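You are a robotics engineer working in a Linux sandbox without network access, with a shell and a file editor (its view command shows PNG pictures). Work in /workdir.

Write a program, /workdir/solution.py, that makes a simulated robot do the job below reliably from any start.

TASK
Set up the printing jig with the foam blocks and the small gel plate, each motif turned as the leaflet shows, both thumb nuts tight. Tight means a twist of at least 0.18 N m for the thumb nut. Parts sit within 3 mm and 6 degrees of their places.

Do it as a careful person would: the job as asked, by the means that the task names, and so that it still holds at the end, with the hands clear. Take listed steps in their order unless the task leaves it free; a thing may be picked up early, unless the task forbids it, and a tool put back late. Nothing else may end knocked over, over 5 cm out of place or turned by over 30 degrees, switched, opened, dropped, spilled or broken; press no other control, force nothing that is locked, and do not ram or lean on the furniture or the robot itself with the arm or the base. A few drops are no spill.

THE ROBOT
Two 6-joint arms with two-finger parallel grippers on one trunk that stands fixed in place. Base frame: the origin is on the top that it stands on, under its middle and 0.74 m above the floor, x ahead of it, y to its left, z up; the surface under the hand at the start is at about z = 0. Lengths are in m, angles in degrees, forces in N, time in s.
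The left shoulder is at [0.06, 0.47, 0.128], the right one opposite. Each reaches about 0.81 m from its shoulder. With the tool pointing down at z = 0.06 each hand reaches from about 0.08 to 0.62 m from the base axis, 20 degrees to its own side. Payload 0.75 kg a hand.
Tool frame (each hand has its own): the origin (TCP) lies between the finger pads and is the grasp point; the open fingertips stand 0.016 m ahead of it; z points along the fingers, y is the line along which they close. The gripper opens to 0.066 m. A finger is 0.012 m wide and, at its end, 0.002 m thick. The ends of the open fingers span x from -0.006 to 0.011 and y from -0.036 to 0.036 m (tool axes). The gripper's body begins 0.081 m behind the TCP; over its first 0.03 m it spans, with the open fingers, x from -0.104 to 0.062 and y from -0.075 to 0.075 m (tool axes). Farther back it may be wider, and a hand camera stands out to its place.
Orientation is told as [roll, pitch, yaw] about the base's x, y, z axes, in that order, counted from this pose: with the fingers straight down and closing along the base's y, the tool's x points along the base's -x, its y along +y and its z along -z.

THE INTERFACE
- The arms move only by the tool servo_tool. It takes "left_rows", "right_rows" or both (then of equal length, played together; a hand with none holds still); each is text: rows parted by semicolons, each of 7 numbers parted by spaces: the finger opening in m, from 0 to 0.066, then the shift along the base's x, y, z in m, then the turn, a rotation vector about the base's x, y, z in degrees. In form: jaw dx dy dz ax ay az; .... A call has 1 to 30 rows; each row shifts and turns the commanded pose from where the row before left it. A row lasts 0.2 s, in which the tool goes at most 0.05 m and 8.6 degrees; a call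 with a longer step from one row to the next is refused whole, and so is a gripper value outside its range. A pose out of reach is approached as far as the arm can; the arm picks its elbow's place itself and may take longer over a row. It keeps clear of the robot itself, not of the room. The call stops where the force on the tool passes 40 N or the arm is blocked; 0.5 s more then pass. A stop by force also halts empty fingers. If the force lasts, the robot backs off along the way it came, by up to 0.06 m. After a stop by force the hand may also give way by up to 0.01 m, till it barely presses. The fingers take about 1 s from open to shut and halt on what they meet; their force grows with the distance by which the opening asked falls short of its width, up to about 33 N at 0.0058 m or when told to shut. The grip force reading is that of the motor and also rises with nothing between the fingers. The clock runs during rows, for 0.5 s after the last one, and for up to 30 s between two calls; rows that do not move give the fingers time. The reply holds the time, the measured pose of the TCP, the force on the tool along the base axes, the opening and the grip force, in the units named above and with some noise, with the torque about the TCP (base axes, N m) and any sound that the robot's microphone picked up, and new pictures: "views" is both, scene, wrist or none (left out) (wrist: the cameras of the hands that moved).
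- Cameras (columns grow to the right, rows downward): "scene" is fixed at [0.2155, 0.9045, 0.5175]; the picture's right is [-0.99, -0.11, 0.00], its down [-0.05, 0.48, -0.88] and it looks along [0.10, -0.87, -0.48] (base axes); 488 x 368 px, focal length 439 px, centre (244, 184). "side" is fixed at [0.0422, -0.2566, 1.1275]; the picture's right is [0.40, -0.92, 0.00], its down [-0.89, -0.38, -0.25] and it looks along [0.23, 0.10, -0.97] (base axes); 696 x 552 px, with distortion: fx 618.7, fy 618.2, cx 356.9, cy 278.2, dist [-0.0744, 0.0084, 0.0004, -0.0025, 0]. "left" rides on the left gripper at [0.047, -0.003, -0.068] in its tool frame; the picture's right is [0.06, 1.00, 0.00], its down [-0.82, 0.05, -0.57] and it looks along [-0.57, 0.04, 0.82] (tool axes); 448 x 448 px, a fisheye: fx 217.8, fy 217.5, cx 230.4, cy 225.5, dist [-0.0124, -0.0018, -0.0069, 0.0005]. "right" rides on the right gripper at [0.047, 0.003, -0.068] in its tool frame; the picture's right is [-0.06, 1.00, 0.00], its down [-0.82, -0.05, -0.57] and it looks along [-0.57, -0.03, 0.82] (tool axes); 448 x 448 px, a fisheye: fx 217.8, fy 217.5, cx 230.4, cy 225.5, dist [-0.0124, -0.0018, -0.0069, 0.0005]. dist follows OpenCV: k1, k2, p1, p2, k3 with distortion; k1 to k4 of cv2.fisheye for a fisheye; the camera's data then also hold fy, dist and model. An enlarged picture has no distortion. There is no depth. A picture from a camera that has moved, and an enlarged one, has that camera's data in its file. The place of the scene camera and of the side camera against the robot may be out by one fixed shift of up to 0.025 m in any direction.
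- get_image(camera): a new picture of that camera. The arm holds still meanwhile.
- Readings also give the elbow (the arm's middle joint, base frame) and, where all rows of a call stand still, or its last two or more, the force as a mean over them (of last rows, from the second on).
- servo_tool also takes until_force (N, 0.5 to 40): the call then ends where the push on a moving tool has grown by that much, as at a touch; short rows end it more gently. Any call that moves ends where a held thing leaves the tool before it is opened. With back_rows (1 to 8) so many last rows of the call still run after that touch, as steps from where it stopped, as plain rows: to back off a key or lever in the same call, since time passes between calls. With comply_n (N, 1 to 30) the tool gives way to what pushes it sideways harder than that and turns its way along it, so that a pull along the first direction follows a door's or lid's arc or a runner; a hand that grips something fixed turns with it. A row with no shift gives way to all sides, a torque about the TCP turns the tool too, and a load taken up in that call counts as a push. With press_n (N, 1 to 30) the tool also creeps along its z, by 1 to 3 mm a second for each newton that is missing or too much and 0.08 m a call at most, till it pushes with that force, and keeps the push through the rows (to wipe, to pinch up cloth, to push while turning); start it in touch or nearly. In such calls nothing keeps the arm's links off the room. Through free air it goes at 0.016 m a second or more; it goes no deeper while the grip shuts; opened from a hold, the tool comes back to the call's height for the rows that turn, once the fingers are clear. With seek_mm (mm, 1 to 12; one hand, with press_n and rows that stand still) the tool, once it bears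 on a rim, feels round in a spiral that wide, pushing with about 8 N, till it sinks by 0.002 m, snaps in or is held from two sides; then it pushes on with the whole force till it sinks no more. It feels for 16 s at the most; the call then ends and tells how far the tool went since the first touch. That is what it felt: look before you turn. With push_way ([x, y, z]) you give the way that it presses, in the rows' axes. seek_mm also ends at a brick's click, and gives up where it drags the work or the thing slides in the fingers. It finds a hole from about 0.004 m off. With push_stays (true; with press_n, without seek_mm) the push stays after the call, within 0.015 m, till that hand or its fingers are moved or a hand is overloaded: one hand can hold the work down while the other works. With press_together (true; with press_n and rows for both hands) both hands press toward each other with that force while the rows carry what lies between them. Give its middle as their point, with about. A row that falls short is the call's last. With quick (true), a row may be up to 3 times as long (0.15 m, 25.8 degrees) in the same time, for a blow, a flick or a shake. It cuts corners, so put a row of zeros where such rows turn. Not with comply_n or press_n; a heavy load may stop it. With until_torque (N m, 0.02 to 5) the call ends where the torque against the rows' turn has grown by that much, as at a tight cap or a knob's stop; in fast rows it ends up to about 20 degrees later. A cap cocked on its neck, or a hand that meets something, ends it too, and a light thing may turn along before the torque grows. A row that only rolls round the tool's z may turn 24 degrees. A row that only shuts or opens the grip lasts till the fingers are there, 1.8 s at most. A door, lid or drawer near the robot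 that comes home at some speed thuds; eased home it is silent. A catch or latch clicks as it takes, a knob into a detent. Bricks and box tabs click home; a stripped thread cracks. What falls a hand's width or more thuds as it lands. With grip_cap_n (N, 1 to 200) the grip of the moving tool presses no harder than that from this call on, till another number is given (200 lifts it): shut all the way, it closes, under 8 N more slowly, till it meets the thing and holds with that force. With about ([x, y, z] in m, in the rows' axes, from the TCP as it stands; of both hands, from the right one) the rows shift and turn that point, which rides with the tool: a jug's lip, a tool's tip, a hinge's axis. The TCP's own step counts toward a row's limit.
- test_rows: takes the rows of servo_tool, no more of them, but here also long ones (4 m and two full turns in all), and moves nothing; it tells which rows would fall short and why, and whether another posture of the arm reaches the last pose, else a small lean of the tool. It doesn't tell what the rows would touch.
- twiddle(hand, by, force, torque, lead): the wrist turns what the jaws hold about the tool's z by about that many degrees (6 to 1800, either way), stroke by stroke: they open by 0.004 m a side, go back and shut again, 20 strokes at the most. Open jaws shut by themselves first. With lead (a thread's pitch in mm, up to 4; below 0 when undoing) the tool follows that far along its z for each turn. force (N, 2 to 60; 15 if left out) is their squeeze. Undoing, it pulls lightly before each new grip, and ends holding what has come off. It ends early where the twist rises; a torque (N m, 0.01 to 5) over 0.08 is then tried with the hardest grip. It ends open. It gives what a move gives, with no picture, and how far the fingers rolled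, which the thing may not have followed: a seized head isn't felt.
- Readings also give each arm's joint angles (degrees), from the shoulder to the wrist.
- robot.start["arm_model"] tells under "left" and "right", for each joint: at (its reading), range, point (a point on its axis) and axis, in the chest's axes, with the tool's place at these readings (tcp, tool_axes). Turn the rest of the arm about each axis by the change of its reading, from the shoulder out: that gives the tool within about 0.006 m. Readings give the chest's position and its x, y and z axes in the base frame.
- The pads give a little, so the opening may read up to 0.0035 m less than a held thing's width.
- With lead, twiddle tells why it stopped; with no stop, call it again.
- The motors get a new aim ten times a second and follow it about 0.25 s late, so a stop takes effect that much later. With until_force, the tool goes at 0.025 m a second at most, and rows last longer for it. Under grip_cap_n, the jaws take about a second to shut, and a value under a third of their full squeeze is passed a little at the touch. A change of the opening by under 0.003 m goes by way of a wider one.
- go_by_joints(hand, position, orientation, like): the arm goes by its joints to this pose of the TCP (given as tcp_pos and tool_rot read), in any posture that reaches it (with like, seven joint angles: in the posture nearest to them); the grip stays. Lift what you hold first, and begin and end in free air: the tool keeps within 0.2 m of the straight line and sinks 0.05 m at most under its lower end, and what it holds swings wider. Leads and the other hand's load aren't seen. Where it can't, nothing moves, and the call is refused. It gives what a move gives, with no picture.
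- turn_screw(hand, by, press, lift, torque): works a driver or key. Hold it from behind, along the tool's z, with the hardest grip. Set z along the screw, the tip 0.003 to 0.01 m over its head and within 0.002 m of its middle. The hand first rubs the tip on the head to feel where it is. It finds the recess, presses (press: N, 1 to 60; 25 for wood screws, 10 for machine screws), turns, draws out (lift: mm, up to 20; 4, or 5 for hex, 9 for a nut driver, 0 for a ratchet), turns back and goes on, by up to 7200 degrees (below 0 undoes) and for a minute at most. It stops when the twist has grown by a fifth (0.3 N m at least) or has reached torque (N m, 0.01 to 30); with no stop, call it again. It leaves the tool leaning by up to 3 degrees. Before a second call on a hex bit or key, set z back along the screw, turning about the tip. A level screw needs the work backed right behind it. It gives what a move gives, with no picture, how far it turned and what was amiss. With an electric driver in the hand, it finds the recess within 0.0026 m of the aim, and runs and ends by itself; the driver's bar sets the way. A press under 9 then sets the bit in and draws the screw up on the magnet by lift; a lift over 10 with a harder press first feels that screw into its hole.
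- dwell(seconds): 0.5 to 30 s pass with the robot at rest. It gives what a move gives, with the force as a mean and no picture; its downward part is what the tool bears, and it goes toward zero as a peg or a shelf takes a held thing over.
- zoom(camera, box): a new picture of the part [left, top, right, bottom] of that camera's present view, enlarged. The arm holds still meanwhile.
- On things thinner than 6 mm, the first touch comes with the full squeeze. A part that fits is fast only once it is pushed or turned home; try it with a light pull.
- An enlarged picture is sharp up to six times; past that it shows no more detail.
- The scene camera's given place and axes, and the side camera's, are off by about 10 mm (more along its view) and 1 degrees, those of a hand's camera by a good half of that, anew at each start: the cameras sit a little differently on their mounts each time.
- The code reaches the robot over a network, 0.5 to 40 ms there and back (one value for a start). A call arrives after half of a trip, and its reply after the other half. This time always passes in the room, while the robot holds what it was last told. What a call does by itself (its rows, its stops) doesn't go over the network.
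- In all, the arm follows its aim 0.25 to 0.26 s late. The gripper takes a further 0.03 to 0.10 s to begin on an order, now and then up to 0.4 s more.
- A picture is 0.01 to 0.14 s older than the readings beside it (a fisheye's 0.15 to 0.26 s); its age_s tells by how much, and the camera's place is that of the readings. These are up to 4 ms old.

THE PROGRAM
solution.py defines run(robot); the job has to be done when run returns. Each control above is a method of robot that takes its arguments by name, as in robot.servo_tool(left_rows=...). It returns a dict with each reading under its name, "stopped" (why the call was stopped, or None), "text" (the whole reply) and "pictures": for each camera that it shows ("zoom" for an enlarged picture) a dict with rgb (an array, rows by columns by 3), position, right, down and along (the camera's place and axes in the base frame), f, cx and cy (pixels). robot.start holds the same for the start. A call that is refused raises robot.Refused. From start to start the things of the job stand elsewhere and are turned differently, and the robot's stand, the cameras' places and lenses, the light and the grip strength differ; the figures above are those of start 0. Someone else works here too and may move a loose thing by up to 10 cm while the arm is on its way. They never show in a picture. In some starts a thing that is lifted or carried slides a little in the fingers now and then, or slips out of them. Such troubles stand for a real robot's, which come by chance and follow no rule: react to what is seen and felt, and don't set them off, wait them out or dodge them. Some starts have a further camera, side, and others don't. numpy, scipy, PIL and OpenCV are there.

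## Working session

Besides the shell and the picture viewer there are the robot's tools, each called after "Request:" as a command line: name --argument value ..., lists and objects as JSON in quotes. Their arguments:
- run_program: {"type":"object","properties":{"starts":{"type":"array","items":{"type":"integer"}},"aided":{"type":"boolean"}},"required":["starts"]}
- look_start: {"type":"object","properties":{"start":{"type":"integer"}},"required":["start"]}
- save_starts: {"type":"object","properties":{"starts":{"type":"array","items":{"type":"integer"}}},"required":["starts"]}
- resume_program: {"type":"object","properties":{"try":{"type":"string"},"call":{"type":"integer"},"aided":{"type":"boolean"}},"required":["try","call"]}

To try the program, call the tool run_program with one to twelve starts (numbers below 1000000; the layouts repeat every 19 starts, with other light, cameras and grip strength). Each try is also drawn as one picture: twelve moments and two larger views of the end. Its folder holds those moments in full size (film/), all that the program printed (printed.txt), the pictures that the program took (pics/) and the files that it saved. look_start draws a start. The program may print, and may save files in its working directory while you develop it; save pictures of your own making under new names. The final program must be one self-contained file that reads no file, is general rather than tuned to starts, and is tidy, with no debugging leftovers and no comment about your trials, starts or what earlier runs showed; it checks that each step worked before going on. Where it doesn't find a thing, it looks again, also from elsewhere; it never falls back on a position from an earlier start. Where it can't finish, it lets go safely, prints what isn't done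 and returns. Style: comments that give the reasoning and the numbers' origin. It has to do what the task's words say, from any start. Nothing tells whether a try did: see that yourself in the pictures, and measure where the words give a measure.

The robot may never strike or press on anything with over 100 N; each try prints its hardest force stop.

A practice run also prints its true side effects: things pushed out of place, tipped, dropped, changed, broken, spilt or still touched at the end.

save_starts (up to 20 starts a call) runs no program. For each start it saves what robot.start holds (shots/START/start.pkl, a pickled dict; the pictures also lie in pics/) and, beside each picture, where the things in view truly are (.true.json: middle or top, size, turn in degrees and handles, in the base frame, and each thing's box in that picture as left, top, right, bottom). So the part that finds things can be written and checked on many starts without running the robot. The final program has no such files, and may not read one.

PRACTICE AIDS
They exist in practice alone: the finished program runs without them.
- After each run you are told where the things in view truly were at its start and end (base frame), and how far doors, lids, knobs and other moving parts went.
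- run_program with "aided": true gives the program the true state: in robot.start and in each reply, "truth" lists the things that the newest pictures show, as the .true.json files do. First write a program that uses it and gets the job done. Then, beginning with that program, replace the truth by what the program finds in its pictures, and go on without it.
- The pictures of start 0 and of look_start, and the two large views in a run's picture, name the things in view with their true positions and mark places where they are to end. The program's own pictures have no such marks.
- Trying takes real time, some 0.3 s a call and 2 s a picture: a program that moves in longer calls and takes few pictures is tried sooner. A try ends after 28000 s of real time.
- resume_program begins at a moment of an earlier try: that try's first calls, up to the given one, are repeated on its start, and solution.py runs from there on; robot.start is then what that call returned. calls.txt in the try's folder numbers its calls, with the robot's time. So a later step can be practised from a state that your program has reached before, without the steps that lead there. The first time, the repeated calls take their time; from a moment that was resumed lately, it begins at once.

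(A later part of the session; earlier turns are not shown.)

```bash
cd /workdir; sed -n 641,1130p solution.py
```

```text
                return poses
        return None

    def vantages(self, point, distance, roll, lean, tilt):
        """Poses in reach whose camera has the point in the clear part of its picture, that far beyond the TCP.

        The tool is rolled, leans sideways, and tilts outward by as near to tilt as it can (all in degrees)."""
        outward = np.arctan2(*(point - SHOULDER[self.hand])[1::-1])
        for angle in sorted(range(-40, 70, 5), key=lambda a: abs(a - tilt)):
            R = rz(outward) @ ry(-angle * DEG) @ rx(lean * DEG) @ DOWN @ rz(roll * DEG)
            T = pose(R, point - R @ (0.015, 0, distance))
            if self.reaches(T) and joints_at(self.hand, T)[2] > 40 * DEG:
                yield T

    def play(self, commands, jaws, **options):
        """Send commanded poses and finger openings as rows."""
        rows = []
        for T, jaw in zip(commands, jaws):
            step = np.r_[T[:3, 3] - self.command[:3, 3], rotvec(T[:3, :3] @ self.command[:3, :3].T) / DEG]
            parts = int(max(np.linalg.norm(step[:3]) / 0.049, np.linalg.norm(step[3:]) / 8.5)) + 1
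            rows += [' '.join(f'{v:.5f}' for v in np.r_[jaw, step / parts])] * parts
            self.command, self.jaw = T, jaw
        for first in range(0, len(rows), 30):
            reply = self.note(self.robot.servo_tool(**{self.hand + '_rows': '; '.join(rows[first:first + 30])}, **options))
            trouble = reply['stopped'] or 'out of reach' in reply['text'] and f'the {self.hand} arm fell short'
            if trouble:
                self.command, self.unsure = self.standstill(), True  # the robot has moved the command by itself
                raise Setback(trouble)

    def standstill(self):
        """The command in the middle of each joint's play: under it the arm neither creeps nor pushes."""
        self.side = np.zeros(6)
        return tool_at(self.hand, self.q - sag_and_play(self.hand, self.q)[0])

    def follow(self, poses, jaw=None, free=True, rest=1):
        """Lead the tool through the poses. Each joint's command leads by its play, the way it is to move.

        free says that the hand touches nothing at the end, so what it misses by is an error of the command."""
        commands, q = [], self.q
        for T in poses:
            before, q = q, joints_at(self.hand, T) - self.offsets
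            self.side = np.clip(self.side + (q - before) / (0.1 * DEG), -1, 1)
            sag, play = sag_and_play(self.hand, q)
            commands.append(tool_at(self.hand, q - sag + play * self.side))
        commands += commands[-1:] * rest
        self.play(commands, [self.jaw if jaw is None else jaw] * len(commands))
        if free:
            # Most of a miss is the arm's tremor of about 0.8 mm, which passes; so only a part is taken as error.
            gain = 0.9 if self.unsure else 0.4
            self.command = tool_at(self.hand, joints_at(self.hand, self.command) + gain * (self.q - q))
            self.unsure = False

    def go(self, *stops, pace=30 * MM, **options):
        """Go straight from stop to stop."""
        poses = []
        for A, B in zip((self.tool,) + stops, stops):
            way = self.way(A, B, pace)
            if way is None:
                raise Setback(f'the {self.hand} arm has no way to {np.round(B[:3, 3], 3)}')
            poses += way
        self.follow(poses, **options)

    def settle(self, T, within, point):
        """Close in till a point that rides with the tool is that close to its place at T. Returns the last aim.

        The joints with the least play do most of it; those with much would stick and then jump."""
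        place = apply(T, point)
        for _ in range(3):
            q, here = self.q + self.offsets, apply(self.tool, point)
            if np.linalg.norm(place - here) < within:
                break
            levers = np.array([apply(tool_at(self.hand, q + 1e-5 * e), point) - here for e in np.eye(6)]) / 1e-5
            reluctance = np.diag(0.05 + 0.25 * sag_and_play(self.hand, q)[1] / DEG) ** 2
            T = tool_at(self.hand, q + np.linalg.solve(levers @ levers.T + reluctance, levers @ (place - here)))
            self.follow([T])
        return T

    def grip(self, jaw, **options):
        self.play([self.standstill()] * 3, [self.jaw, jaw, jaw], **options)

    def view(self, picture):
        view = View(picture, self.tool @ self.mount, self.white)
        for part in both_fingers(FINGER, self.width) + both_fingers(CARRIAGE, self.width):
            view.cover(apply(self.tool, part), 2)
        return view

    def look(self):
        picture = self.picture = self.robot.get_image(camera=self.hand)['pictures'][self.hand]
        self.q = joints_at(self.hand, told_eye(picture) @ inv(self.told_mount))
        return self.view(picture)

    def find_mount(self, picture):
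        """Find where the camera sits on the hand, from where the fingers show in its picture."""
        view = View(picture, np.eye(4), self.white)
        found = fit_around(view, Fingers(self.width), inv(MOUNT[self.hand]), spread(1, 1, 6, 6), 8, tries=16)
        self.mount = inv(found.T)
        return found.share


# ---------------------------------------------------------------- finding the parts

WORK_AREA = (0.03, 0.64, -0.66, 0.62)  # where on the table the things may lie


def halo(outline, inner, outer):
    """Marks for match: nothing of the colour in a ring round the outline. The gap is for the sides that show."""
    outline = np.array(outline, float)
    half = np.abs(outline).max(0)
    return [(outline * (1 + outer / half), -1), (outline * (1 + inner / half), 0), (outline, 1)]


def resting(shape, R):
    """The pose of a shape that lies turned by R on the plane z = 0, its middle over the origin."""
    P = shape.points(4 * MM) @ R.T
    return pose(R, -np.r_[(P.min(0) + P.max(0))[:2] / 2, P[:, 2].min()])


class Part:
    """A loose thing. T is its last known pose, or None; failed are the grasps that did not get it home.

    It looks the same after a turn by period; postures are the ways to lie that a rough look can't tell
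    apart; a fit must be borne out by the share good of its edges."""

    def __init__(self, name, shape, colour, marks, cell, period, postures=(np.eye(3),), good=0.6, outline=None):
        self.name, self.shape, self.colour, self.marks, self.cell = name, shape, colour, marks, cell * MM
        self.period, self.good, self.outline = period * DEG, good, outline
        self.postures = [shift(z=shape.low[2]) @ resting(shape, R) for R in postures]
        self.size = np.linalg.norm(marks[2][0], axis=1).max() * MM
        self.hull, self.T, self.failed = shape.points(15 * MM), None, []
        self.least = 0.4 * len(shape.edges(np.array([0.05, 0.05, 0.2]))[0])

    def turned_like(self, T, model):
        """Of the poses in which the part looks as it does at T, the one that is turned most like model."""
        R = T[:3, :3].T @ model[:3, :3]
        turn = np.arctan2(R[1, 0] - R[0, 1], R[0, 0] + R[1, 1])
        return T @ pose(rz(round(turn / self.period) * self.period if self.period else turn))

    def candidates(self, view, area, ground, count):
        """Flat poses on that ground where the picture has a patch of this part's colour and form."""
        steps = max(1, round(self.period * self.size / (2 * self.cell)))
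        found = match(view, likeness(view, self.colour), self.marks, area, ground - self.shape.low[2], self.cell,
                      np.arange(steps) * self.period / steps, count)
        return [T for score, T in found if score > 0.25]

    def refine(self, view, T, doubt, others, tries=3):
        width = np.clip(doubt[3] * view.focal[0] / np.linalg.norm(T[:3, 3] - view.eye[:3, 3]), 1.5, 9)
        found = fit_around(view, self.shape, T, doubt, width, others, tries)
        if self.name == 'bar' and tilt_of(found.T) > 45 * DEG:
            found.merit *= 0.87  # half hidden in its slot, it looks the same either way; in the open, a fifth better
        return found

    def search(self, view, area, others, grounds=(BOARD_Z,), doubt=spread(5, 4, 4, 4), count=2):
        """All fits that are to be believed in an area, the best first."""
        fits = []
        for T in [T for ground in grounds for T in self.candidates(view, area, ground, count)]:
            if any(shape is self.shape and np.linalg.norm((T - place)[:2, 3]) < 22 * MM for shape, place in others):
                continue  # that is its twin
            if self.outline:
                T = fit_around(view, self.outline, T, doubt, 8, others, 4).T
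            fits.append(max((self.refine(view, T @ posture, spread(2, 1, 2, 3) if self.outline else doubt, others,
                                         3 if len(self.postures) < 5 or posture[2, 2] > 0.9 else 1)
                             for posture in self.postures), key=lambda f: f.merit))
        return sorted((f for f in fits if f.share > self.good and f.seen > self.least and not self.mistaken(view, f.T, others)),
                      key=lambda f: -f.merit)

    def mistaken(self, view, T, others):
        """Whether a fit is of something else: the bar's empty slot has the bar's edges, and its end looks like a nut."""
        if self.name == 'bar':
            uv = view.pixels(apply(T, np.linspace((0, -50, -3), (0, 50, -3), 21)[None] * MM))
            return 2 * ((view.sample(view.cue('wood'), uv) > 0.35) & view.shows(uv)).sum() > view.shows(uv).sum()
        return self.name in NUTS and any(shape.distance(apply(inv(place) @ T, [(0, 0, -5 * MM)]))[0] < 2 * MM
                                         for shape, place in others)


def make_parts():
    plate = halo(rectangle(-110, 110, -91, 91), 6, 25)
    windows = [(rectangle(*(np.array(w) + (5, -5, 5, -5))), -1) for w in WINDOWS]
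    quarters = [rz(turn * DEG) for turn in (0, 90, 180, 270)]
    # A nut stands on its collar or its top, or lies on its rim, or leans on rim and collar.
    tumbles = [np.eye(3), rx(np.pi)] + [rz(turn * DEG) @ rx(tilt * DEG) for tilt in (90, 45) for turn in range(0, 360, 30)]
    parts = [Part('jig', JIG, 'wood', plate, 6, 180, quarters[::2], 0.62, JIG_OUTLINE),
             Part('frame', FRAME, 'frame', plate + windows, 5, 360, good=0.55, outline=FRAME_OUTLINE),
             Part('bar', BAR, 'dark', halo(rectangle(-8, 8, -59, 59), 12, 24), 2.5, 180, (np.eye(3), ry(90 * DEG))),
             Part('gel', GEL, 'gel', halo(rectangle(-28, 28, -60, 60), 9, 22), 3, 180, good=0.5)]
    parts += [Part(name, BLOCKS[name], name, halo(rectangle(-20, 20, -20, 20), 2, 9) + [(m, -1) for m in MOTIFS[name]],
                   1.5, 360, quarters) for name in BLOCKS]
    parts += [Part(name, NUT, 'dark', halo(circle(0, 0, 11), 9, 17), 2, 0, tumbles, 0.65) for name in NUTS]
    return {part.name: part for part in parts}


def board_colour(view):
    """Seen from above, most of the work area is the white board or the grey table."""
    uv = view.pixels(ground_grid((0.2, 0.47, -0.42, 0.42), BOARD_Z, 0.01))
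    colours = view.sample(view.rgb, uv, cv2.INTER_LINEAR)[view.shows(uv)].astype(float) + 1
    return np.median(colours / colours.mean(1, keepdims=True), 0)


def find_board(views):
    """The middle of the board (0.54 by 0.92 m), from the step in brightness at its near and side edges."""
    cell, area, half = 2 * MM, (0.1, 0.46, -0.6, 0.6), 4
    ground = ground_grid(area, BOARD_Z, cell)
    steps, weights = np.zeros((2, 2) + ground.shape[:2])
    for view in views:
        uv = view.pixels(ground)
        light = np.log(view.sample(view.light, uv, cv2.INTER_LINEAR) + 0.05)
        plain = view.shows(uv) & (light > -1.2)
        plain &= np.linalg.norm(view.sample(view.chroma, uv, cv2.INTER_LINEAR), axis=2) < 0.06
        for k, axis in enumerate((1, 0)):
            # Every place counts once, as its closest pictures show it; no part may lie in the step.
            weight = np.all([np.roll(plain, n, axis) for n in (-half, half)], 0) / np.linalg.norm(ground - view.eye[:3, 3], axis=2) ** 4
            steps[k] += weight * np.clip(np.roll(light, -half, axis) - np.roll(light, half, axis), -0.2, 0.2)
            weights[k] += weight
    steps /= weights + 1
    span, rim = round(0.92 / cell), 3 * half
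    near, sides = (np.convolve(s, np.ones(2 * half + 1), 'same')[rim:-rim] for s in (steps[0].sum(0), steps[1].sum(1)))
    return np.array([area[0] + (rim + near[:75].argmax()) * cell + 0.27,
                     area[2] + (rim + (sides[:-span] - sides[span:]).argmax()) * cell + 0.46])


def fixtures(board):
    """What stands fixed, as shapes with poses: the robot's pole and feet; and, placed from the board's middle,
    the walls on the right and behind, the two rails for the frame, and the leaflet on its stand."""
    robot = Shape([], [(-50, 50, -50, 50, 0, 70), (-25, 25, -25, 25, 0, 1100)]
                  + [(60 - r, 60 + r, y - r, y + r, 0, top) for y in (-470, 470) for r, top in ((98, 25), (55, 100))])
    walls = Shape([], [(-900, 400, -800, -600, 0, 900), (277, 400, -800, 900, 0, 900)])
    rails = Shape([], [(-172, 0, y - 6, y + 6, 0, 14) for y in (-144, -358)])
    leaflet = Shape([], [(0, 20, -210, 210, 0, 330)])
    return [(robot, np.eye(4)), (walls, shift(*board)), (rails, shift(*board)),
            (leaflet, shift(*board) @ pose(ry(36 * DEG), (0.052, 0, BOARD_Z)))]


# ---------------------------------------------------------------- calibration
# The joints' readings are off by a degree or so each, which puts the fingers some degrees and millimetres
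# from where they are read. Pictures of the jig from several sides tell those errors.

# Roll, lean and tilt of the tool (degrees) and its distance from the jig: they move every joint of the wrist.
CALIBRATION_VIEWS = ((0, 0, 0, 0.20), (75, 15, 0, 0.16), (150, -5, 10, 0.17), (20, -20, 25, 0.14),
                     (-70, -15, 0, 0.16), (-150, 10, 10, 0.17), (-20, 20, 0, 0.15))


def solve_errors(arms, mounts, sightings, jig):
    """Set the arms' errors from sightings (arm, joint angles, the jig's pose in the camera's frame).

    Returns the jig's pose and each sighting's misfit in mm."""
    def unpack(x):
        errors = {arm: (y[:6] * DEG, twist(np.r_[y[6:9] * DEG, y[9:] * MM]) @ mounts[arm])
                  for arm, y in zip(arms, x[4:].reshape(-1, 12))}
        return flat(jig[0, 3] + x[0] * MM, jig[1, 3] + x[1] * MM, JIG_Z + x[2] * MM, yaw_of(jig) + x[3] * DEG), errors

    def misfits(x):
        place, errors = unpack(x)
        rows = [untwist(inv(place) @ tool_at(arm.hand, q + errors[arm][0]) @ errors[arm][1] @ seen)
                for arm, q, seen in sightings]
        return np.array(rows) * np.repeat([3 / DEG, 1 / MM], 3)  # a degree counts as 3 mm

    likely = np.r_[50, 50, 0.3, 20, np.tile([0.7, 0.7, 0.7, 2, 2, 2] + [0.3] * 3 + [1.0] * 3, len(arms))]
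    x = least_squares(lambda x: np.r_[misfits(x).ravel(), 0.5 * x / likely], np.zeros(len(likely)),
                      loss='soft_l1', f_scale=1.0).x
    place, errors = unpack(x)
    for arm in arms:
        arm.offsets, arm.mount = errors[arm]
    return place, np.linalg.norm(misfits(x), axis=1)


# ---------------------------------------------------------------- the scene

TIP = np.array([3.5, 0, 16]) * MM  # the middle of the fingers' ends, in the tool frame


def finger_points():
    """Points over the lower part of a finger. It is 2 mm thick at its end and flares outward by 24 degrees."""
    return np.array([(x, y, 16 - up) for up in (0, 4, 8, 14, 22, 32, 45)
                     for x in np.linspace(-2 - 0.37 * up, 9.5 + 0.2 * up, 4) for y in (0.1 * up, 2.2 + 0.44 * up)]) * MM


FINGER_POINTS = finger_points()
# The fingers' carriages, the camera, the gripper's body and the wrist, each with 6 mm to spare.
HAND_POINTS = np.vstack([grid(np.array(box) * MM + (-6 * MM, 6 * MM), 30 * MM) for box in (
    ((-26, 25), (-60, 60), (-75, -41)), ((30, 72), (-22, 22), (-90, -60)),
    ((-104, 62), (-75, 75), (-111, -81)), ((-40, 40), (-40, 40), (-240, -130)))])


def foot(P):
    """The place under the middle of a body's points."""
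    return np.r_[P[:, :2].mean(0), P[:, 2].min()]


def around(T, reach):
    return T[0, 3] - reach, T[0, 3] + reach, T[1, 3] - reach, T[1, 3] + reach


class Scene:
    """What is known of where things are."""

    def __init__(self):
        self.parts = make_parts()
        self.jig = self.parts['jig']
        self.fitted = []  # the parts that sit in the jig
        self.set_board((0.42, 0.0))

    def set_board(self, middle):
        self.board, self.fixed = np.array(middle), fixtures(middle)

    def others(self, *but):
        return self.fixed + [(p.shape, p.T) for p in self.parts.values() if p.T is not None and p not in but]

    def ground(self, P):
        return BOARD_Z * (np.abs(P[..., :2] - self.board) < (0.27, 0.46)).all(-1)

    def grounds(self, part, near):
        """The heights at which a part may lie about there: on the board, or on the jig and what sits in it."""
        if part is self.jig or np.linalg.norm(near - self.jig.T[:2, 3]) > 0.2:
            return (BOARD_Z,)
        return BOARD_Z, JIG_Z - 6 * MM, JIG_Z + 10 * MM

    def room_beside(self, P, *but):
        """How far, up to 25 mm, the points stay from everything on the table."""
        least = 25 * MM
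        for shape, T in self.others(*but):
            local = apply(inv(T), P)
            near = ((local > shape.low - 25 * MM) & (local < shape.high + 25 * MM)).all(1)
            if near.any():
                least = min(least, shape.distance(local[near]).min())
        return least

    def room(self, P, *but):
        return min((P[:, 2] - self.ground(P)).min(), self.room_beside(P, *but))

    def arm_room(self, arm, T, opening, *but):
        """The room that an arm has at a tool pose. Besides the hand, the upper arm's end may come
        close to the right wall, and the forearm's back to the robot's pole."""
        q = joints_at(arm.hand, T)
        upper_end = SHOULDER[arm.hand] + rz(q[0]) @ ry(q[1]) @ (0, 0, UPPER_ARM[2])
        forearm = np.linspace(chain(arm.hand, q)[0], apply(T, (0, 0, -HAND)), 7)
        hand = apply(T, np.vstack(both_fingers(FINGER_POINTS, opening) + [HAND_POINTS]))
        return self.room(np.vstack([hand, upper_end - (0, 0.055, 0), forearm - (0.035, 0, 0)]), *but)

    def put(self, part, T):
        """Note a part's pose; what sits in the jig goes along with it."""
        if part is self.jig and part.T is not None:
            for other in self.fitted:
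                other.T = other.T if other.T is None else T @ inv(part.T) @ other.T
        part.T = T

    def lock(self):
        """From now on the fitted parts count as parts of the jig, and so help to find it."""
        jig = self.jig
        for part in self.fitted:
            if part.T is not None:
                jig.shape, part.T = jig.shape.joined(part.shape, np.array(SEATS[part.name]) * MM), None
            if part.name == 'frame':  # it covers the jig, which is from then on recognised by it
                jig.colour, jig.marks, jig.period, jig.outline = part.colour, part.marks, part.period, part.outline
                jig.postures = [shift(z=-PLATE)]

    def locate(self, view, part, doubt=spread(4, 3, 3, 3)):
        """Find a part where it was, or as far off as somebody may have moved it. Tells whether it is found."""
        others = self.others(part)
        found = part.refine(view, part.T, doubt, others)
        # A nut in shadow on the grey table shows poorly, but bare ground bears out less than 0.4 of its edges.
        believed = found.share > (0.48 if part.name in NUTS else part.good) and found.seen > min(part.least, 45)
        fits = [found] if believed and not part.mistaken(view, found.T, others) else []
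        if not fits or found.share < part.good + 0.08 or part.name in (*NUTS, 'bar'):  # these may have tumbled
            fits += part.search(view, around(part.T, 0.13), others, self.grounds(part, part.T[:2, 3]))
        found = max(fits, key=lambda f: f.merit, default=None)
        if found:
            self.put(part, found.T)
        return found is not None

    def review(self, view, part):
        """See what lies close to a part now; it may have been moved there from up to 0.1 m away."""
        for other in self.parts.values():
            near = part.size + other.size + 0.02
            if other not in [part, self.jig] + self.fitted and (
                    other.T is None or np.linalg.norm((other.T - part.T)[:2, 3]) < near + 0.11):
                for found in other.search(view, around(part.T, near), self.others(other), count=1):
                    if found.share > other.good + 0.1:
                        other.T = found.T


# ---------------------------------------------------------------- choosing grasps

class Handling:
    """How a part is gripped: across its width at a point of its top (mm), with the fingers' ends one of depths below
    it, the hand turned by one of turns (at 0 the fingers close along the part's y) and pitched by one of pitches.
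    With roll, the top is the face that a turn by so many degrees about the part's y leads to."""

    def __init__(self, width, depths, turns, point=(0, 0, 0), force=18, pitches=range(-30, 31, 10), pitch_cost=0.12,
                 roll=0, cost=0):
        self.width, self.depths, self.turns, self.point = width * MM, depths, turns, np.array(point) * MM
        self.force, self.pitches, self.pitch_cost, self.roll, self.cost = force, pitches, pitch_cost, roll, cost


# A seated block stands 10 mm out of its pocket. Beside a neighbour it is held by its top 5 mm and let drop that far.
HANDLING = {name: [Handling(40, (13, 8.5, 5), (0, 90, 180, 270))] for name in BLOCKS}
# Bar and gel plate are held off their middle, where they may droop, only if something lies too close beside them.
HANDLING['bar'] = [Handling(16, (13, 5.5), (90, 270), (0, y, 0), cost=abs(y) / 2) for y in (0, -40, 40)]
HANDLING['gel'] = [Handling(56, (16, 10.5), (90, 270), (0, y, 8.5), 18 + abs(y) / 2, cost=1.5 * abs(y)) for y in (0, -30, 30)]
# The frame is held by its handle; where that is out of reach, it is fetched by the strip between its windows.
HANDLING['frame'] = [Handling(14, (14,), (0, 180), (0, 70, 18), 33, range(-40, 41, 5)),
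                     Handling(24.4, (5.5,), (90, 270), (15.8, 17, 0), 33, range(-20, 21, 10), cost=40)]
# A pitched hand swings the wrist round as it turns a nut, and so allows only short strokes.
HANDLING['nut'] = HANDLING['other nut'] = [Handling(25, (8,), range(0, 360, 30), (0, 0, 0), 33, range(-40, 41, 5), 3)]
TUMBLED_NUT = Handling(25, (4,), (), (0, 0, -5))  # it is held by the middle of its knob
TUMBLED_BAR = [Handling(20, (6,), (90, 270), (8 * side, y, -10), roll=90 * side, cost=abs(y) / 2)
               for side in (-1, 1) for y in (0, -40, 40)]

HOVER = 32 * MM  # how far over a grasp the hand stops to look
# How far a part is raked out of a corner, and how far under its top the fingers aim; on it, that presses with 3 N.
RAKE_LENGTH, RAKE_DEPTH = 50 * MM, 9 * MM
REGRIP = 25  # the cost of putting a part down on the way; one unit is about a millimetre of lost room


class Grasp:
    """The tool's pose G in a part's frame. The hand may pitch about the line along which the fingers close."""

    def __init__(self, scene, arm, part, handling, turn, pitch, depth):
        self.scene, self.arm, self.part, self.turn, self.pitch = scene, arm, part, turn, pitch
        self.width, self.force = handling.width, handling.force
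        R = ry(handling.roll * DEG) @ rz(turn * DEG) @ DOWN @ ry(pitch * DEG)
        self.G = pose(R, handling.point - R @ (TIP - depth * MM * UP))
        self.cost = handling.cost + handling.pitch_cost * abs(pitch) + 0.5 * (handling.depths[0] - depth)

    def carried(self):
        """The part's pose while it is held."""
        return self.arm.tool @ inv(self.G)

    def room(self, T, opening):
        return self.scene.arm_room(self.arm, T @ self.G, opening, self.part)

    def strain(self, T):
        """The cost of working at this pose of the part, which grows near the joints' limits; inf if out of reach."""
        tool = T @ self.G
        if not (self.arm.reaches(tool) and self.arm.reaches(raised(tool, HOVER + 5 * MM))):
            return np.inf
        _, _, elbow, _, wrist, roll = joints_at(self.arm.hand, raised(tool, HOVER)) / DEG
        folded = 1.5 * max(0, elbow - 144)  # at about 153 degrees the arm would meet itself
        return 0.012 * max(0, 58 - elbow) ** 2 + folded + 0.3 * max(0, abs(roll) - 155) + 0.3 * max(0, wrist - 116)

    def blame(self):
        """The cost of being like grasps that have failed on this part."""
        return sum(5 * (self.arm is failed.arm) * (1 + (self.turn == failed.turn) * (1 + 2 * (self.pitch == failed.pitch)))
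                   for failed in self.part.failed)

    def taking(self, T):
        """The cost of gripping the part at T, and the opening to come with."""
        cost = self.cost + self.strain(T) + self.blame()
        for gap in (7, 4.5, 2.5) if cost < np.inf else ():
            opening = min(self.width + 2 * gap * MM, OPEN)
            rooms = [self.room(raised(T, h), opening) / MM for h in (0, 10 * MM, HOVER)]
            if min(rooms) > 1.5:  # what is still close while the hand hovers is tall, and hard to get round
                return cost + (7 - gap) + max(0, 4 - min(rooms)) + 2 * max(0, 12 - rooms[-1]), opening
        return np.inf, None

    def drop(self, T, most=7.5 * MM):
        """How far over T the part must be let go for the hand to have room; inf if that is more than most."""
        return next((h for h in np.arange(0, most + 1e-6, 0.75 * MM)
                     if self.room(raised(T, h), self.width + 4 * MM) > 0.2 * MM), np.inf)

    def leaving(self, T, way=()):
        """The cost of leaving the part at T, to which it comes by these poses."""
        cost = max(self.strain(step) for step in (T, *way))
        return cost + self.drop(T) / MM if cost < np.inf else cost

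    def stroke(self, T):
        """The turns, 4 degrees apart, of the longest clockwise stroke that this grasp allows on a nut at T."""
        if abs(self.pitch) > 25:
            return []
        turns = np.arange(0, -720, -6)
        poses = [T @ pose(rz(a * DEG)) for a in turns[:60]]
        joints = np.array([joints_at(self.arm.hand, P @ self.G) for P in poses])
        free = [jump < 20 * DEG and self.arm.reaches(raised(P @ self.G, 20 * MM)) and self.room(P, self.width + 12 * MM) > 2 * MM
                and self.room(raised(P, HOVER), OPEN) > 8 * MM  # up there the hand turns back
                for P, jump in zip(poses, np.abs(joints - np.roll(joints, 1, 0)).max(1))]
        best = run = []
        for turn, ok in zip(turns, free * 2):  # the wrist's stops always leave a gap
            run = run + [turn] if ok else []
            best = max(best, run, key=len)
        return [pose(rz(a * DEG)) for a in range(best[0], best[-1] - 1, -4)] if best else []


def all_grasps(scene, arms, part, handlings=None, turns=None):
    return [Grasp(scene, arm, part, handling, turn, pitch, depth) for handling in handlings or HANDLING[part.name]
            for arm in arms for turn in turns or handling.turns for pitch in handling.pitches for depth in handling.depths]


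def free_spots(scene, part, near):
    """Level poses with room all round, where both arms reach; those closest to near come first."""
    points = part.shape.points()
    if part.name == 'frame':  # it seldom has room beside the jig, but lies well across the studs and blocks
        for turn in (90, 270, 180, 135, 225, 45, 315):
```

```bash
cd /workdir; sed -n 1131,1520p solution.py
```

```text
            T = scene.jig.T @ flat(0, 0, STUD_TOP + PLATE, turn * DEG)
            if scene.room_beside(apply(T, points), part, scene.jig) > 12 * MM:
                yield T
    lowest = points[points[:, 2] < part.shape.low[2] + MM]
    places = ground_grid((0.14, 0.5, -0.3, 0.3), 0, 0.02)[..., :2].reshape(-1, 2)
    for x, y in sorted(places, key=lambda xy: np.linalg.norm(xy - near)):
        for yaw in np.arange(0, part.period or 1, 45 * DEG):
            ground = scene.ground(apply(flat(x, y, 0, yaw), lowest * 1.2 + np.sign(lowest) * 8 * MM))
            T = flat(x, y, ground[0] - part.shape.low[2], yaw)
            # Not across the board's edge; and a nut may roll a little.
            if ground.min() == ground.max() and scene.room_beside(apply(T, lowest), part) > (18 if part.period else 24) * MM:
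                yield T


def spins(part, T):
    """The poses in which the part looks as it does at T."""
    return [T @ pose(rz(turn)) for turn in np.arange(0, 2 * np.pi - 0.01, part.period or 30 * DEG)]


def plan_righting(scene, arms, part):
    """For a nut that has tumbled: the grasp, and the pose to leave it in, as upright as the hand can pitch it.

    The hand's body lets it pitch by about 40 degrees each way, so a nut on its top takes two rounds."""
    level = np.arctan2(part.T[2, 1], part.T[2, 0]) / DEG  # the turn at which the fingers close level
    leans = {turn: abs(part.T[2, :3] @ rz(turn * DEG)[:, 1]) for turn in level + np.arange(0, 360, 15)}
    grasps = [(abs(pitch) + 100 * lean, Grasp(scene, arm, part, TUMBLED_NUT, turn, pitch, 4))
              for arm in arms for turn, lean in leans.items() if lean < 0.55 for pitch in range(-180, 180, 5)]
    cost, grasp = min(((cost + 0.5 * g.taking(part.T)[0], g) for cost, g in grasps if (part.T @ g.G)[2, 2] < -0.7),
                      key=lambda e: e[0])
    if cost == np.inf:
        raise Cramped(f'no grasp gets at the {part.name}')
    spots = list(islice(free_spots(scene, part, SHOULDER[grasp.arm.hand][:2] / 2 + (0.27, 0)), 12))
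    for tilt in sorted(range(-180, 180, 5), key=abs):
        lying = shift(z=part.shape.low[2]) @ resting(part.shape, ry(tilt * DEG) @ rz(-grasp.turn * DEG))
        poses = [T @ lying for spot in spots for T in spins(part, spot)] if (lying @ grasp.G)[2, 2] < -0.7 else []
        for T in sorted(poses, key=grasp.strain):
            if grasp.strain(T) < 10 and grasp.drop(T, 0) == 0:
                return grasp, T, False
    raise Setback(f'no grasp stands the {part.name} up')


def plan_rolling(scene, arms, part):
    """For the bar on its side: the grasp, and the pose to leave it in, from which it tips upright.

    It tips from 37 degrees on. The hand then lies so flat that it has room only if the bar is on top of the blocks."""
    taking = {g: g.taking(part.T)[0] for g in all_grasps(scene, arms, part, TUMBLED_BAR) if (part.T @ g.G)[2, 2] < 0}
    grasps = sorted((g for g in taking if taking[g] < np.inf), key=taking.get)
    for grasp in grasps[:8]:
        lying = min((resting(part.shape, ry(tilt * DEG)) for tilt in (-27, 27)), key=lambda T: (T @ grasp.G)[2, 2])
        poses = [scene.jig.T @ flat(x * MM, y * MM, BLOCK_TOP, turn * DEG) @ lying
                 for x in (-38, -50) for y in (-11, -40, 18) for turn in range(0, 360, 30)]
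        for T in sorted(poses, key=grasp.strain):
            if grasp.strain(T) < 20 and grasp.drop(T, 0) == 0 and scene.room(apply(T, part.hull), part) > MM:
                return grasp, T, False
    # Else it is taken, still on its side, to where the other arm can try.
    lying = shift(z=part.shape.low[2]) @ resting(part.shape, ry(np.copysign(90, -part.T[2, 0]) * DEG))
    for T in (T @ lying for spot in islice(free_spots(scene, part, (0.25, 0)), 40) for T in spins(part, spot)):
        for grasp in grasps[:4]:
            if grasp.leaving(T) < 10 and any(g.strain(T) < 10 for g in taking if g.arm is not grasp.arm and not g.cost):
                return grasp, T, False
    raise Cramped('no grasp rolls the bar upright')


def plan_raking(scene, arms, part):
    """For a part that no grasp gets at: an arm, and the poses from and to which its shut fingers rake it into the open.

    Where there is room they go down behind it and push; else they press on its top and drag it."""
    body, costs = apply(part.T, part.hull), {}
    top = np.r_[foot(body)[:2], body[:, 2].max()]
    for heading in np.arange(0, 360, 15) * DEG:
        path = [body + s * rz(heading)[:, 0] for s in np.linspace(0, RAKE_LENGTH, 7)]
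        rooms = [scene.room(P + 4 * MM * UP, part) for P in path]
        if min(rooms) > min(rooms[0], 0) - 2 * MM and rooms[-1] > 0:  # best is much room, toward the table's middle
            costs[heading] = 0.15 * np.linalg.norm(foot(path[-1]) - (0.3, 0, 0)) - scene.room_beside(path[-1], part)
    ways = [rz(heading)[:, 0] for heading in sorted(costs, key=costs.get)[:6]]
    starts = [(top - way * (((top - body) @ way).max() + 11 * MM), way, RAKE_DEPTH) for way in ways]
    starts += [(top + (x * MM, y * MM, 0), way, 0) for way in ways for x, y in ((0, 0), (5, 0), (-5, 0), (0, 5), (0, -5))]
    leans = [np.eye(3)] + [rz(a * DEG) @ ry(lean * DEG) @ rz(-a * DEG) for lean in (15, 30, 45) for a in range(0, 360, 45)]
    for (start, way, depth), lean, turn, arm in product(starts, leans, (90, 270, 0, 180), arms):
        R = lean @ rz(np.arctan2(way[1], way[0]) + turn * DEG) @ DOWN
        poses = [pose(R, start + s * way - R @ TIP) for s in np.linspace(0, RAKE_LENGTH, 4)]
        if all(arm.reaches(T) and scene.arm_room(arm, T, 0, part) > 0 for P in poses for T in (raised(P, -depth), raised(P, HOVER))):
            return arm, poses[0], poses[-1]
    raise Setback(f'no finger gets at the {part.name}')


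def endings(scene, arms, grasps, goal, way):
    """Each way to leave a part at its goal, to which it comes by these steps: its cost, grasp and pose."""
    part = grasps[0].part
    if part.name not in NUTS:
        return [(g.leaving(T, [goal @ step @ inv(goal) @ T for step in way]), g, T) for g in grasps for T in spins(part, goal)]
    # A nut is round, so grasps that differ by a turn allow the same stroke. The first must start the thread.
    strokes = {(g.arm, g.pitch): 4 * len(g.stroke(raised(goal, 6 * MM))) for g in all_grasps(scene, arms, part, turns=(0,))}
    return [((360 - strokes[g.arm, g.pitch]) / 8 if strokes[g.arm, g.pitch] > 70 else np.inf, g, goal) for g in grasps]


def plan(scene, arms, part, goal, way):
    """The grasp, the pose to bring the part to, and whether that is the goal or a spot to grip it anew at."""
    if part.name in NUTS and tilt_of(part.T) > 22 * DEG:
        return plan_righting(scene, arms, part)
    if part.name == 'bar' and tilt_of(part.T) > 45 * DEG:
        return plan_rolling(scene, arms, part)
    taking = {g: g.taking(part.T)[0] for g in all_grasps(scene, arms, part)}
    if min(taking.values()) == np.inf:
        raise Cramped(f'no grasp gets at the {part.name}')
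    ends = sorted(endings(scene, arms, list(taking), goal, way), key=lambda e: -e[0])
    options = [(taking[g] + cost, g, T, True) for cost, g, T in ends]
    firsts = sorted((g for g in taking if taking[g] < np.inf), key=taking.get)[:12]
    seconds = {g: cost for cost, g, _ in ends if cost < np.inf}
    if seconds and min(o[0] for o in options) > REGRIP + taking[firsts[0]] + ends[-1][0]:
        options += islice(relays(scene, {g: taking[g] for g in firsts}, seconds, goal), 30)
    cost, grasp, T, final = min(options, key=lambda o: o[0])
    if cost == np.inf:
        raise Setback(f'no grasp brings the {part.name} to its place')
    return grasp, T, final


def relays(scene, firsts, seconds, goal):
    """Ways to put a part down with one grasp and take it up with another; the grasps come with their costs."""
    part = next(iter(firsts)).part
    for spot in free_spots(scene, part, goal[:2, 3]):
        first, T = min(((g, T) for g in firsts for T in spins(part, spot)), key=lambda e: firsts[e[0]] + e[0].strain(e[1]))
        second = min(seconds, key=lambda g: seconds[g] + g.cost + g.strain(T))
        cost = REGRIP + firsts[first] + first.leaving(T) + second.taking(T)[0] + seconds[second]
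        if cost < np.inf:
            yield cost, first, T, False


# ---------------------------------------------------------------- looking, carrying, gripping

PARK = {'left': pose(DOWN, (0.28, 0.47, 0.2)), 'right': pose(DOWN, (0.28, -0.47, 0.2))}
# Points that each arm surveys; the first four of each cover the work area, and the later ones serve a second search.
SURVEY = {'left': ((0.42, 0.06), (0.44, 0.35), (0.22, 0.36), (0.18, 0.08), (0.33, 0.2), (0.35, 0.52), (0.35, -0.08)),
          'right': ((0.43, -0.17), (0.44, -0.45), (0.24, -0.46), (0.18, -0.2), (0.35, -0.32), (0.12, -0.05))}


class Worker:
    """The two arms at the table. One works at a time, while the other waits out of the way."""

    def __init__(self, robot):
        self.robot, self.scene = robot, Scene()
        self.arms = [Arm(robot, hand) for hand in ('left', 'right')]
        self.busy = list(self.arms)
        self.chosen = None  # the latest Grasp that was planned
        self.held = self.source = None  # the Grasp in which the working hand holds a part, and where that lay

    def use(self, arm):
        for other in self.busy:
            if other is not arm:
                self.travel(other, PARK[other.hand], OPEN)
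        self.busy = [arm] if arm else []

    def room_at(self, arm, T, jaw=None):
        """The room that the arm and its load have at a tool pose."""
        if not self.held:
            return self.scene.arm_room(arm, T, OPEN if jaw is None else max(jaw, arm.width))
        part = self.held.part
        load = apply(T @ inv(self.held.G), part.hull)
        # A part may have been moved unseen, so loads keep over the height of the parts anyway.
        return min(self.scene.arm_room(arm, T, arm.width, part), self.scene.room(load, part), load[:, 2].min() - JIG_Z)

    def routes(self, arm, start, goal):
        """Stops for ways up, across and down, the lowest first: what slips out should not fall far."""
        heights = min(start[2, 3], goal[2, 3]) + np.array([0, 15, 30, 45, 60, 80, 110, 150]) * MM
        # Far out, close in or beside the pole there may be no room to turn the hand; it then turns on a detour.
        bearings = [*np.arange(-72, 73, 18) * DEG, *(joints_at(arm.hand, T)[0] for T in (start, goal))]
        places = [SHOULDER[arm.hand] + rz(a) @ (reach, 0, 0) for reach in (0.33, 0.42, 0.51) for a in bearings]
        places.sort(key=lambda p: sum(np.linalg.norm((p - T[:3, 3])[:2]) for T in (start, goal)))
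        for place in [None] + places[:15]:
            for height in heights if place is None else heights[[0, 1, 3, 5, 7]]:
                A, B = (raised(T, max(0, height - T[2, 3])) for T in (start, goal))
                turning = [] if place is None else [pose(T[:3, :3], (*place[:2], T[2, 3])) for T in (A, B)]
                yield [A, *turning, B]

    def travel(self, arm, goal, jaw=None):
        start, best, pace = arm.tool, (-np.inf, None), (30 if self.held else 42) * MM
        # No way has more room than tall things leave at its ends.
        ample = min(11 * MM, *(self.room_at(arm, raised(T, 0.07), jaw) for T in (start, goal))) - MM
        least = min(4 * MM, self.room_at(arm, start, jaw), max(0, self.room_at(arm, goal, jaw))) - MM
        for stops in self.routes(arm, start, goal):
            ways = [arm.way(A, B, pace) for A, B in zip([start] + stops, stops + [goal])]
            if None not in ways:
                room = min(self.room_at(arm, T, jaw) for T in stops[:1] + sum(ways[1:-1], []))
                best = max(best, (room, stops), key=lambda b: b[0])
                if room > max(ample, least):
                    break
        if best[0] < least:
            raise Setback(f'the {arm.hand} arm has no clear way to {np.round(goal[:3, 3], 3)}')
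        arm.go(*best[1], goal, jaw=jaw, pace=pace)

    def look_at(self, arm, point, distance, roll=0, lean=0, tilt=0):
        for T in arm.vantages(np.array(point), distance, roll, lean, tilt):
            if self.room_at(arm, T) > 15 * MM:
                self.use(arm)
                self.travel(arm, T, OPEN)
                return arm.look()
        raise Setback(f'the {arm.hand} camera cannot get over {np.round(point, 2)}')

    def calibrate(self):
        """Measure each camera's place, its white and its arm's joint errors; this also finds the jig.

        Returns the pictures of the jig and those of the table."""
        jig, sightings, shots = self.scene.jig, [], ([], [])
        for arm in self.arms:
            picture = self.robot.start['pictures'][arm.hand]
            arm.white = board_colour(arm.view(picture))
            for x, y in SURVEY[arm.hand][:4]:
                if arm.find_mount(picture) > 0.7:
                    break
                with suppress(Setback):  # something dark was behind the fingers
                    self.look_at(arm, (x, y, 0), 0.2)
                    picture = arm.picture
        mounts = {arm: arm.mount for arm in self.arms}
        for arm in self.arms:
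            good = 0
            for roll, lean, tilt, distance in CALIBRATION_VIEWS * 2:
                aim = (0.3, -0.04, JIG_Z) if jig.T is None else jig.T[:3, 3]
                try:
                    view = self.look_at(arm, aim, distance, roll, lean, tilt)
                except Setback:
                    continue
                shots[roll == 0].append((arm, arm.q, view))
                found = jig.search(view, WORK_AREA, [], doubt=spread(4, 4, 12, 8))
                if found:
                    sightings.append((arm, arm.q, inv(view.eye) @ found[0].T))
                    jig.T, misfits = solve_errors(self.arms, mounts, sightings, found[0].T)
                    good = sum(s[0] is arm and misfit < 3 for s, misfit in zip(sightings, misfits))
                if good == len(CALIBRATION_VIEWS):
                    break
            if good < 4:
                raise Setback('the jig is not to be found')
            for x, y in SURVEY[arm.hand][:4]:
                with suppress(Setback):  # what is missed here is searched for later
                    view = self.look_at(arm, (x, y, 0.02), 0.21)
                    shots[1].append((arm, arm.q, view))
        for arm, q, view in shots[0] + shots[1]:
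            view.eye = tool_at(arm.hand, q + arm.offsets) @ arm.mount
        return [[view for _, _, view in group] for group in shots]

    def spot(self, views, part, grounds=(BOARD_Z,)):
        """Take the clearest sighting of a part in these pictures. Tells whether there is one."""
        others = self.scene.others(part)
        found = []
        for view in views:
            for f in part.search(view, WORK_AREA, others, grounds, count=6 if part.colour == 'dark' else 2):
                # A near sighting counts for more, and one that floats in the air for less.
                floating = self.scene.room(foot(apply(f.T, part.hull))[None], part)
                found.append((f.share - np.linalg.norm(f.T[:3, 3] - view.eye[:3, 3]) - 12 * abs(floating), f))
        if found:
            self.scene.put(part, max(found, key=lambda f: f[0])[1].T)
        return bool(found)

    def survey(self):
        of_jig, of_table = self.calibrate()
        self.scene.set_board(find_board(of_jig + of_table))
        # Coloured parts come first, so that their dark motifs and shadows aren't taken for the dark parts.
        for name in ('frame', *BLOCKS, 'gel', 'bar', *NUTS):
            self.spot(of_table, self.scene.parts[name])

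    def seek(self, part, near):
        """Search for a part: from three sides about where it was last, then over the whole table, twice.

        Returns the picture that shows it."""
        nearest = min(self.arms, key=lambda arm: np.linalg.norm(SHOULDER[arm.hand][:2] - near) - 0.15 * (arm in self.busy))
        places = sorted(((arm, xy) for arm in self.arms for xy in SURVEY[arm.hand]),
                        key=lambda p: (p[0] is not nearest, np.linalg.norm(p[1] - near)))
        looks = [(nearest, near, roll) for roll in (0, 90, -90)] + [(*p, roll) for roll in (0, 110) for p in places]
        for arm, xy, roll in looks:
            try:
                view = self.look_at(arm, (*xy, 0.02), max(0.14, 1.4 * part.size), roll)
            except Setback:
                continue
            if self.spot([view], part, self.scene.grounds(part, np.array(xy))):
                return view
        raise Lost(f'the {part.name} is not to be found')

    def rake(self, part):
        """Rake a part into the open, and find it there."""
        arm, start, end = plan_raking(self.scene, self.arms, part)
        self.use(arm)
        self.travel(arm, raised(start, HOVER), 0)
        arm.go(raised(start, -RAKE_DEPTH), raised(end, -RAKE_DEPTH), pace=4 * MM, free=False)
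        self.lift(arm, HOVER)
        self.seek(part, apply(end, TIP)[:2])

    def pick(self, part, goal, way):
        """Grip a part so that it can be brought to its goal, or nearer. Returns the rest of the plan."""
        scene = self.scene
        for _ in range(6):
            if part.T is None:
                self.seek(part, goal[:2, 3])
            try:
                grasp, target, final = plan(scene, self.arms, part, goal, way)
            except Setback:  # it, or something beside it, may not lie as was thought
                scene.review(self.seek(part, part.T[:2, 3]), part)
                grasp, target, final = plan(scene, self.arms, part, goal, way)
            arm, before, self.chosen = grasp.arm, part.T, grasp
            self.use(arm)
            self.travel(arm, raised(part.T @ grasp.G, HOVER), OPEN)
            view = arm.look()
            if not scene.locate(view, part):
                self.seek(part, before[:2, 3])
                continue
            part.T = part.turned_like(part.T, before)
            if part.name in NUTS and tilt_of(part.T) < 12 * DEG:  # it stands level; the picture tells that less well
                part.T = flat(*part.T[:3, 3], yaw_of(part.T))
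            scene.review(view, part)
            opening, moved = grasp.taking(part.T)[1], untwist(inv(before) @ part.T)
            if opening and np.linalg.norm(moved[3:]) < 15 * MM and np.linalg.norm(moved[:3]) < 20 * DEG:
                self.close_on(grasp, opening)
                # The fingers square and centre the part; only along their faces it stays as it lay.
                grasp.G = grasp.G @ twist(untwist(inv(part.T @ grasp.G) @ arm.tool) * (0, 1, 0, 1, 0, 1))
                self.held, self.source = grasp, part.T
                return target, final
        raise Setback(f'the {part.name} does not stay where it is seen')

    def close_on(self, grasp, opening):
        """Come down from over a part and shut the fingers on it."""
        arm, T = grasp.arm, grasp.part.T @ grasp.G
        arm.go(arm.over(T, 18 * MM), jaw=opening, pace=10 * MM, rest=2)
        arm.go(T, pace=6 * MM, free=False)
        if arm.tool[2, 3] - T[2, 3] < 6 * MM:  # else a finger has landed on something
            arm.settle(T, 1.7 * MM, TIP)
        if abs(arm.tool[2, 3] - T[2, 3]) < 3.5 * MM:
            arm.grip(0, grip_cap_n=grasp.force)
        if not -4.5 * MM < arm.width - grasp.width < 2 * MM:
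            self.let_go(arm, opening)
            raise Setback(f'the fingers did not close on the {grasp.part.name}')

    def let_go(self, arm, opening):
        """Open the fingers where the hand stands, and draw it up."""
        if self.held:
            self.held.part.T, self.held = self.held.carried(), None
        if abs(arm.tool[2, 1]) < 0.7:
            arm.grip(min(opening, OPEN))
        else:  # one finger lies under the part, and would throw it back if it rose
            arm.grip(arm.width + 6 * MM)
            arm.go(arm.tool @ shift(z=-18 * MM), pace=4 * MM, free=False)
        self.lift(arm, HOVER)

    def lift(self, arm, height, jaw=None):
        """Go straight up, as far toward that height as the arm reaches."""
        ends = (raised(arm.tool, h) for h in np.linspace(height, 0, 9))
        arm.go(next((T for T in ends if arm.way(arm.tool, T)), arm.tool), jaw=jaw, pace=12 * MM)

    def check_hold(self, view):
        """See how the part sits in the fingers. It can tilt only about the line along which they close."""
        grasp, part = self.held, self.held.part
        if grasp.arm.width < grasp.width - 6 * MM:
            raise Setback(f'the {part.name} slipped out of the fingers')
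        doubt = spread(1, 2, 2.5, 2.5)
        doubt[:2] += (1 if part.name in NUTS else 5) * DEG * np.abs(grasp.G[:2, 1])
        found = part.refine(view, grasp.carried(), doubt, (), 8)
        part.T, grasp.G = found.T, inv(found.T) @ grasp.arm.tool

    def set_down(self, spot):
        grasp, arm = self.held, self.held.arm
        self.travel(arm, raised(spot, 20 * MM) @ grasp.G)
        self.check_hold(arm.look())
        arm.go(raised(spot, min(grasp.drop(spot), 8 * MM) - 1.5 * MM) @ grasp.G, pace=6 * MM, free=False)
        self.let_go(arm, grasp.width + 12 * MM)
        grasp.part.T = spot

    def free_hand(self):
        """After a setback: put down what the hand still holds, or find what it has lost."""
        grasp = self.held
        if grasp is None:
            return
        arm, part = grasp.arm, grasp.part
        arm.grip(0)
        if arm.width < grasp.width - 6 * MM:
            near, part.T, self.held = arm.tool[:2, 3], None, None
            self.seek(part, near)
            return
        spots = (T for spot in free_spots(self.scene, part, arm.tool[:2, 3]) for T in spins(part, spot))
        for spot in islice((T for T in spots if grasp.leaving(T) < 10), 0, 60, 20):
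            with suppress(Setback):
                return self.set_down(spot)
            if not self.held or arm.width < grasp.width - 6 * MM:
                return self.free_hand()
        self.set_down(self.source)

    def finish(self):
        """Leave the hands empty and out of the way."""
        with suppress(Setback):
            self.free_hand()
        if self.held:  # there is no better place for it: lower it onto whatever is below
            arm, part = self.held.arm, self.held.part
            with suppress(Setback):
                while self.scene.room(apply(self.held.carried(), part.hull), part) > 3 * MM:
```

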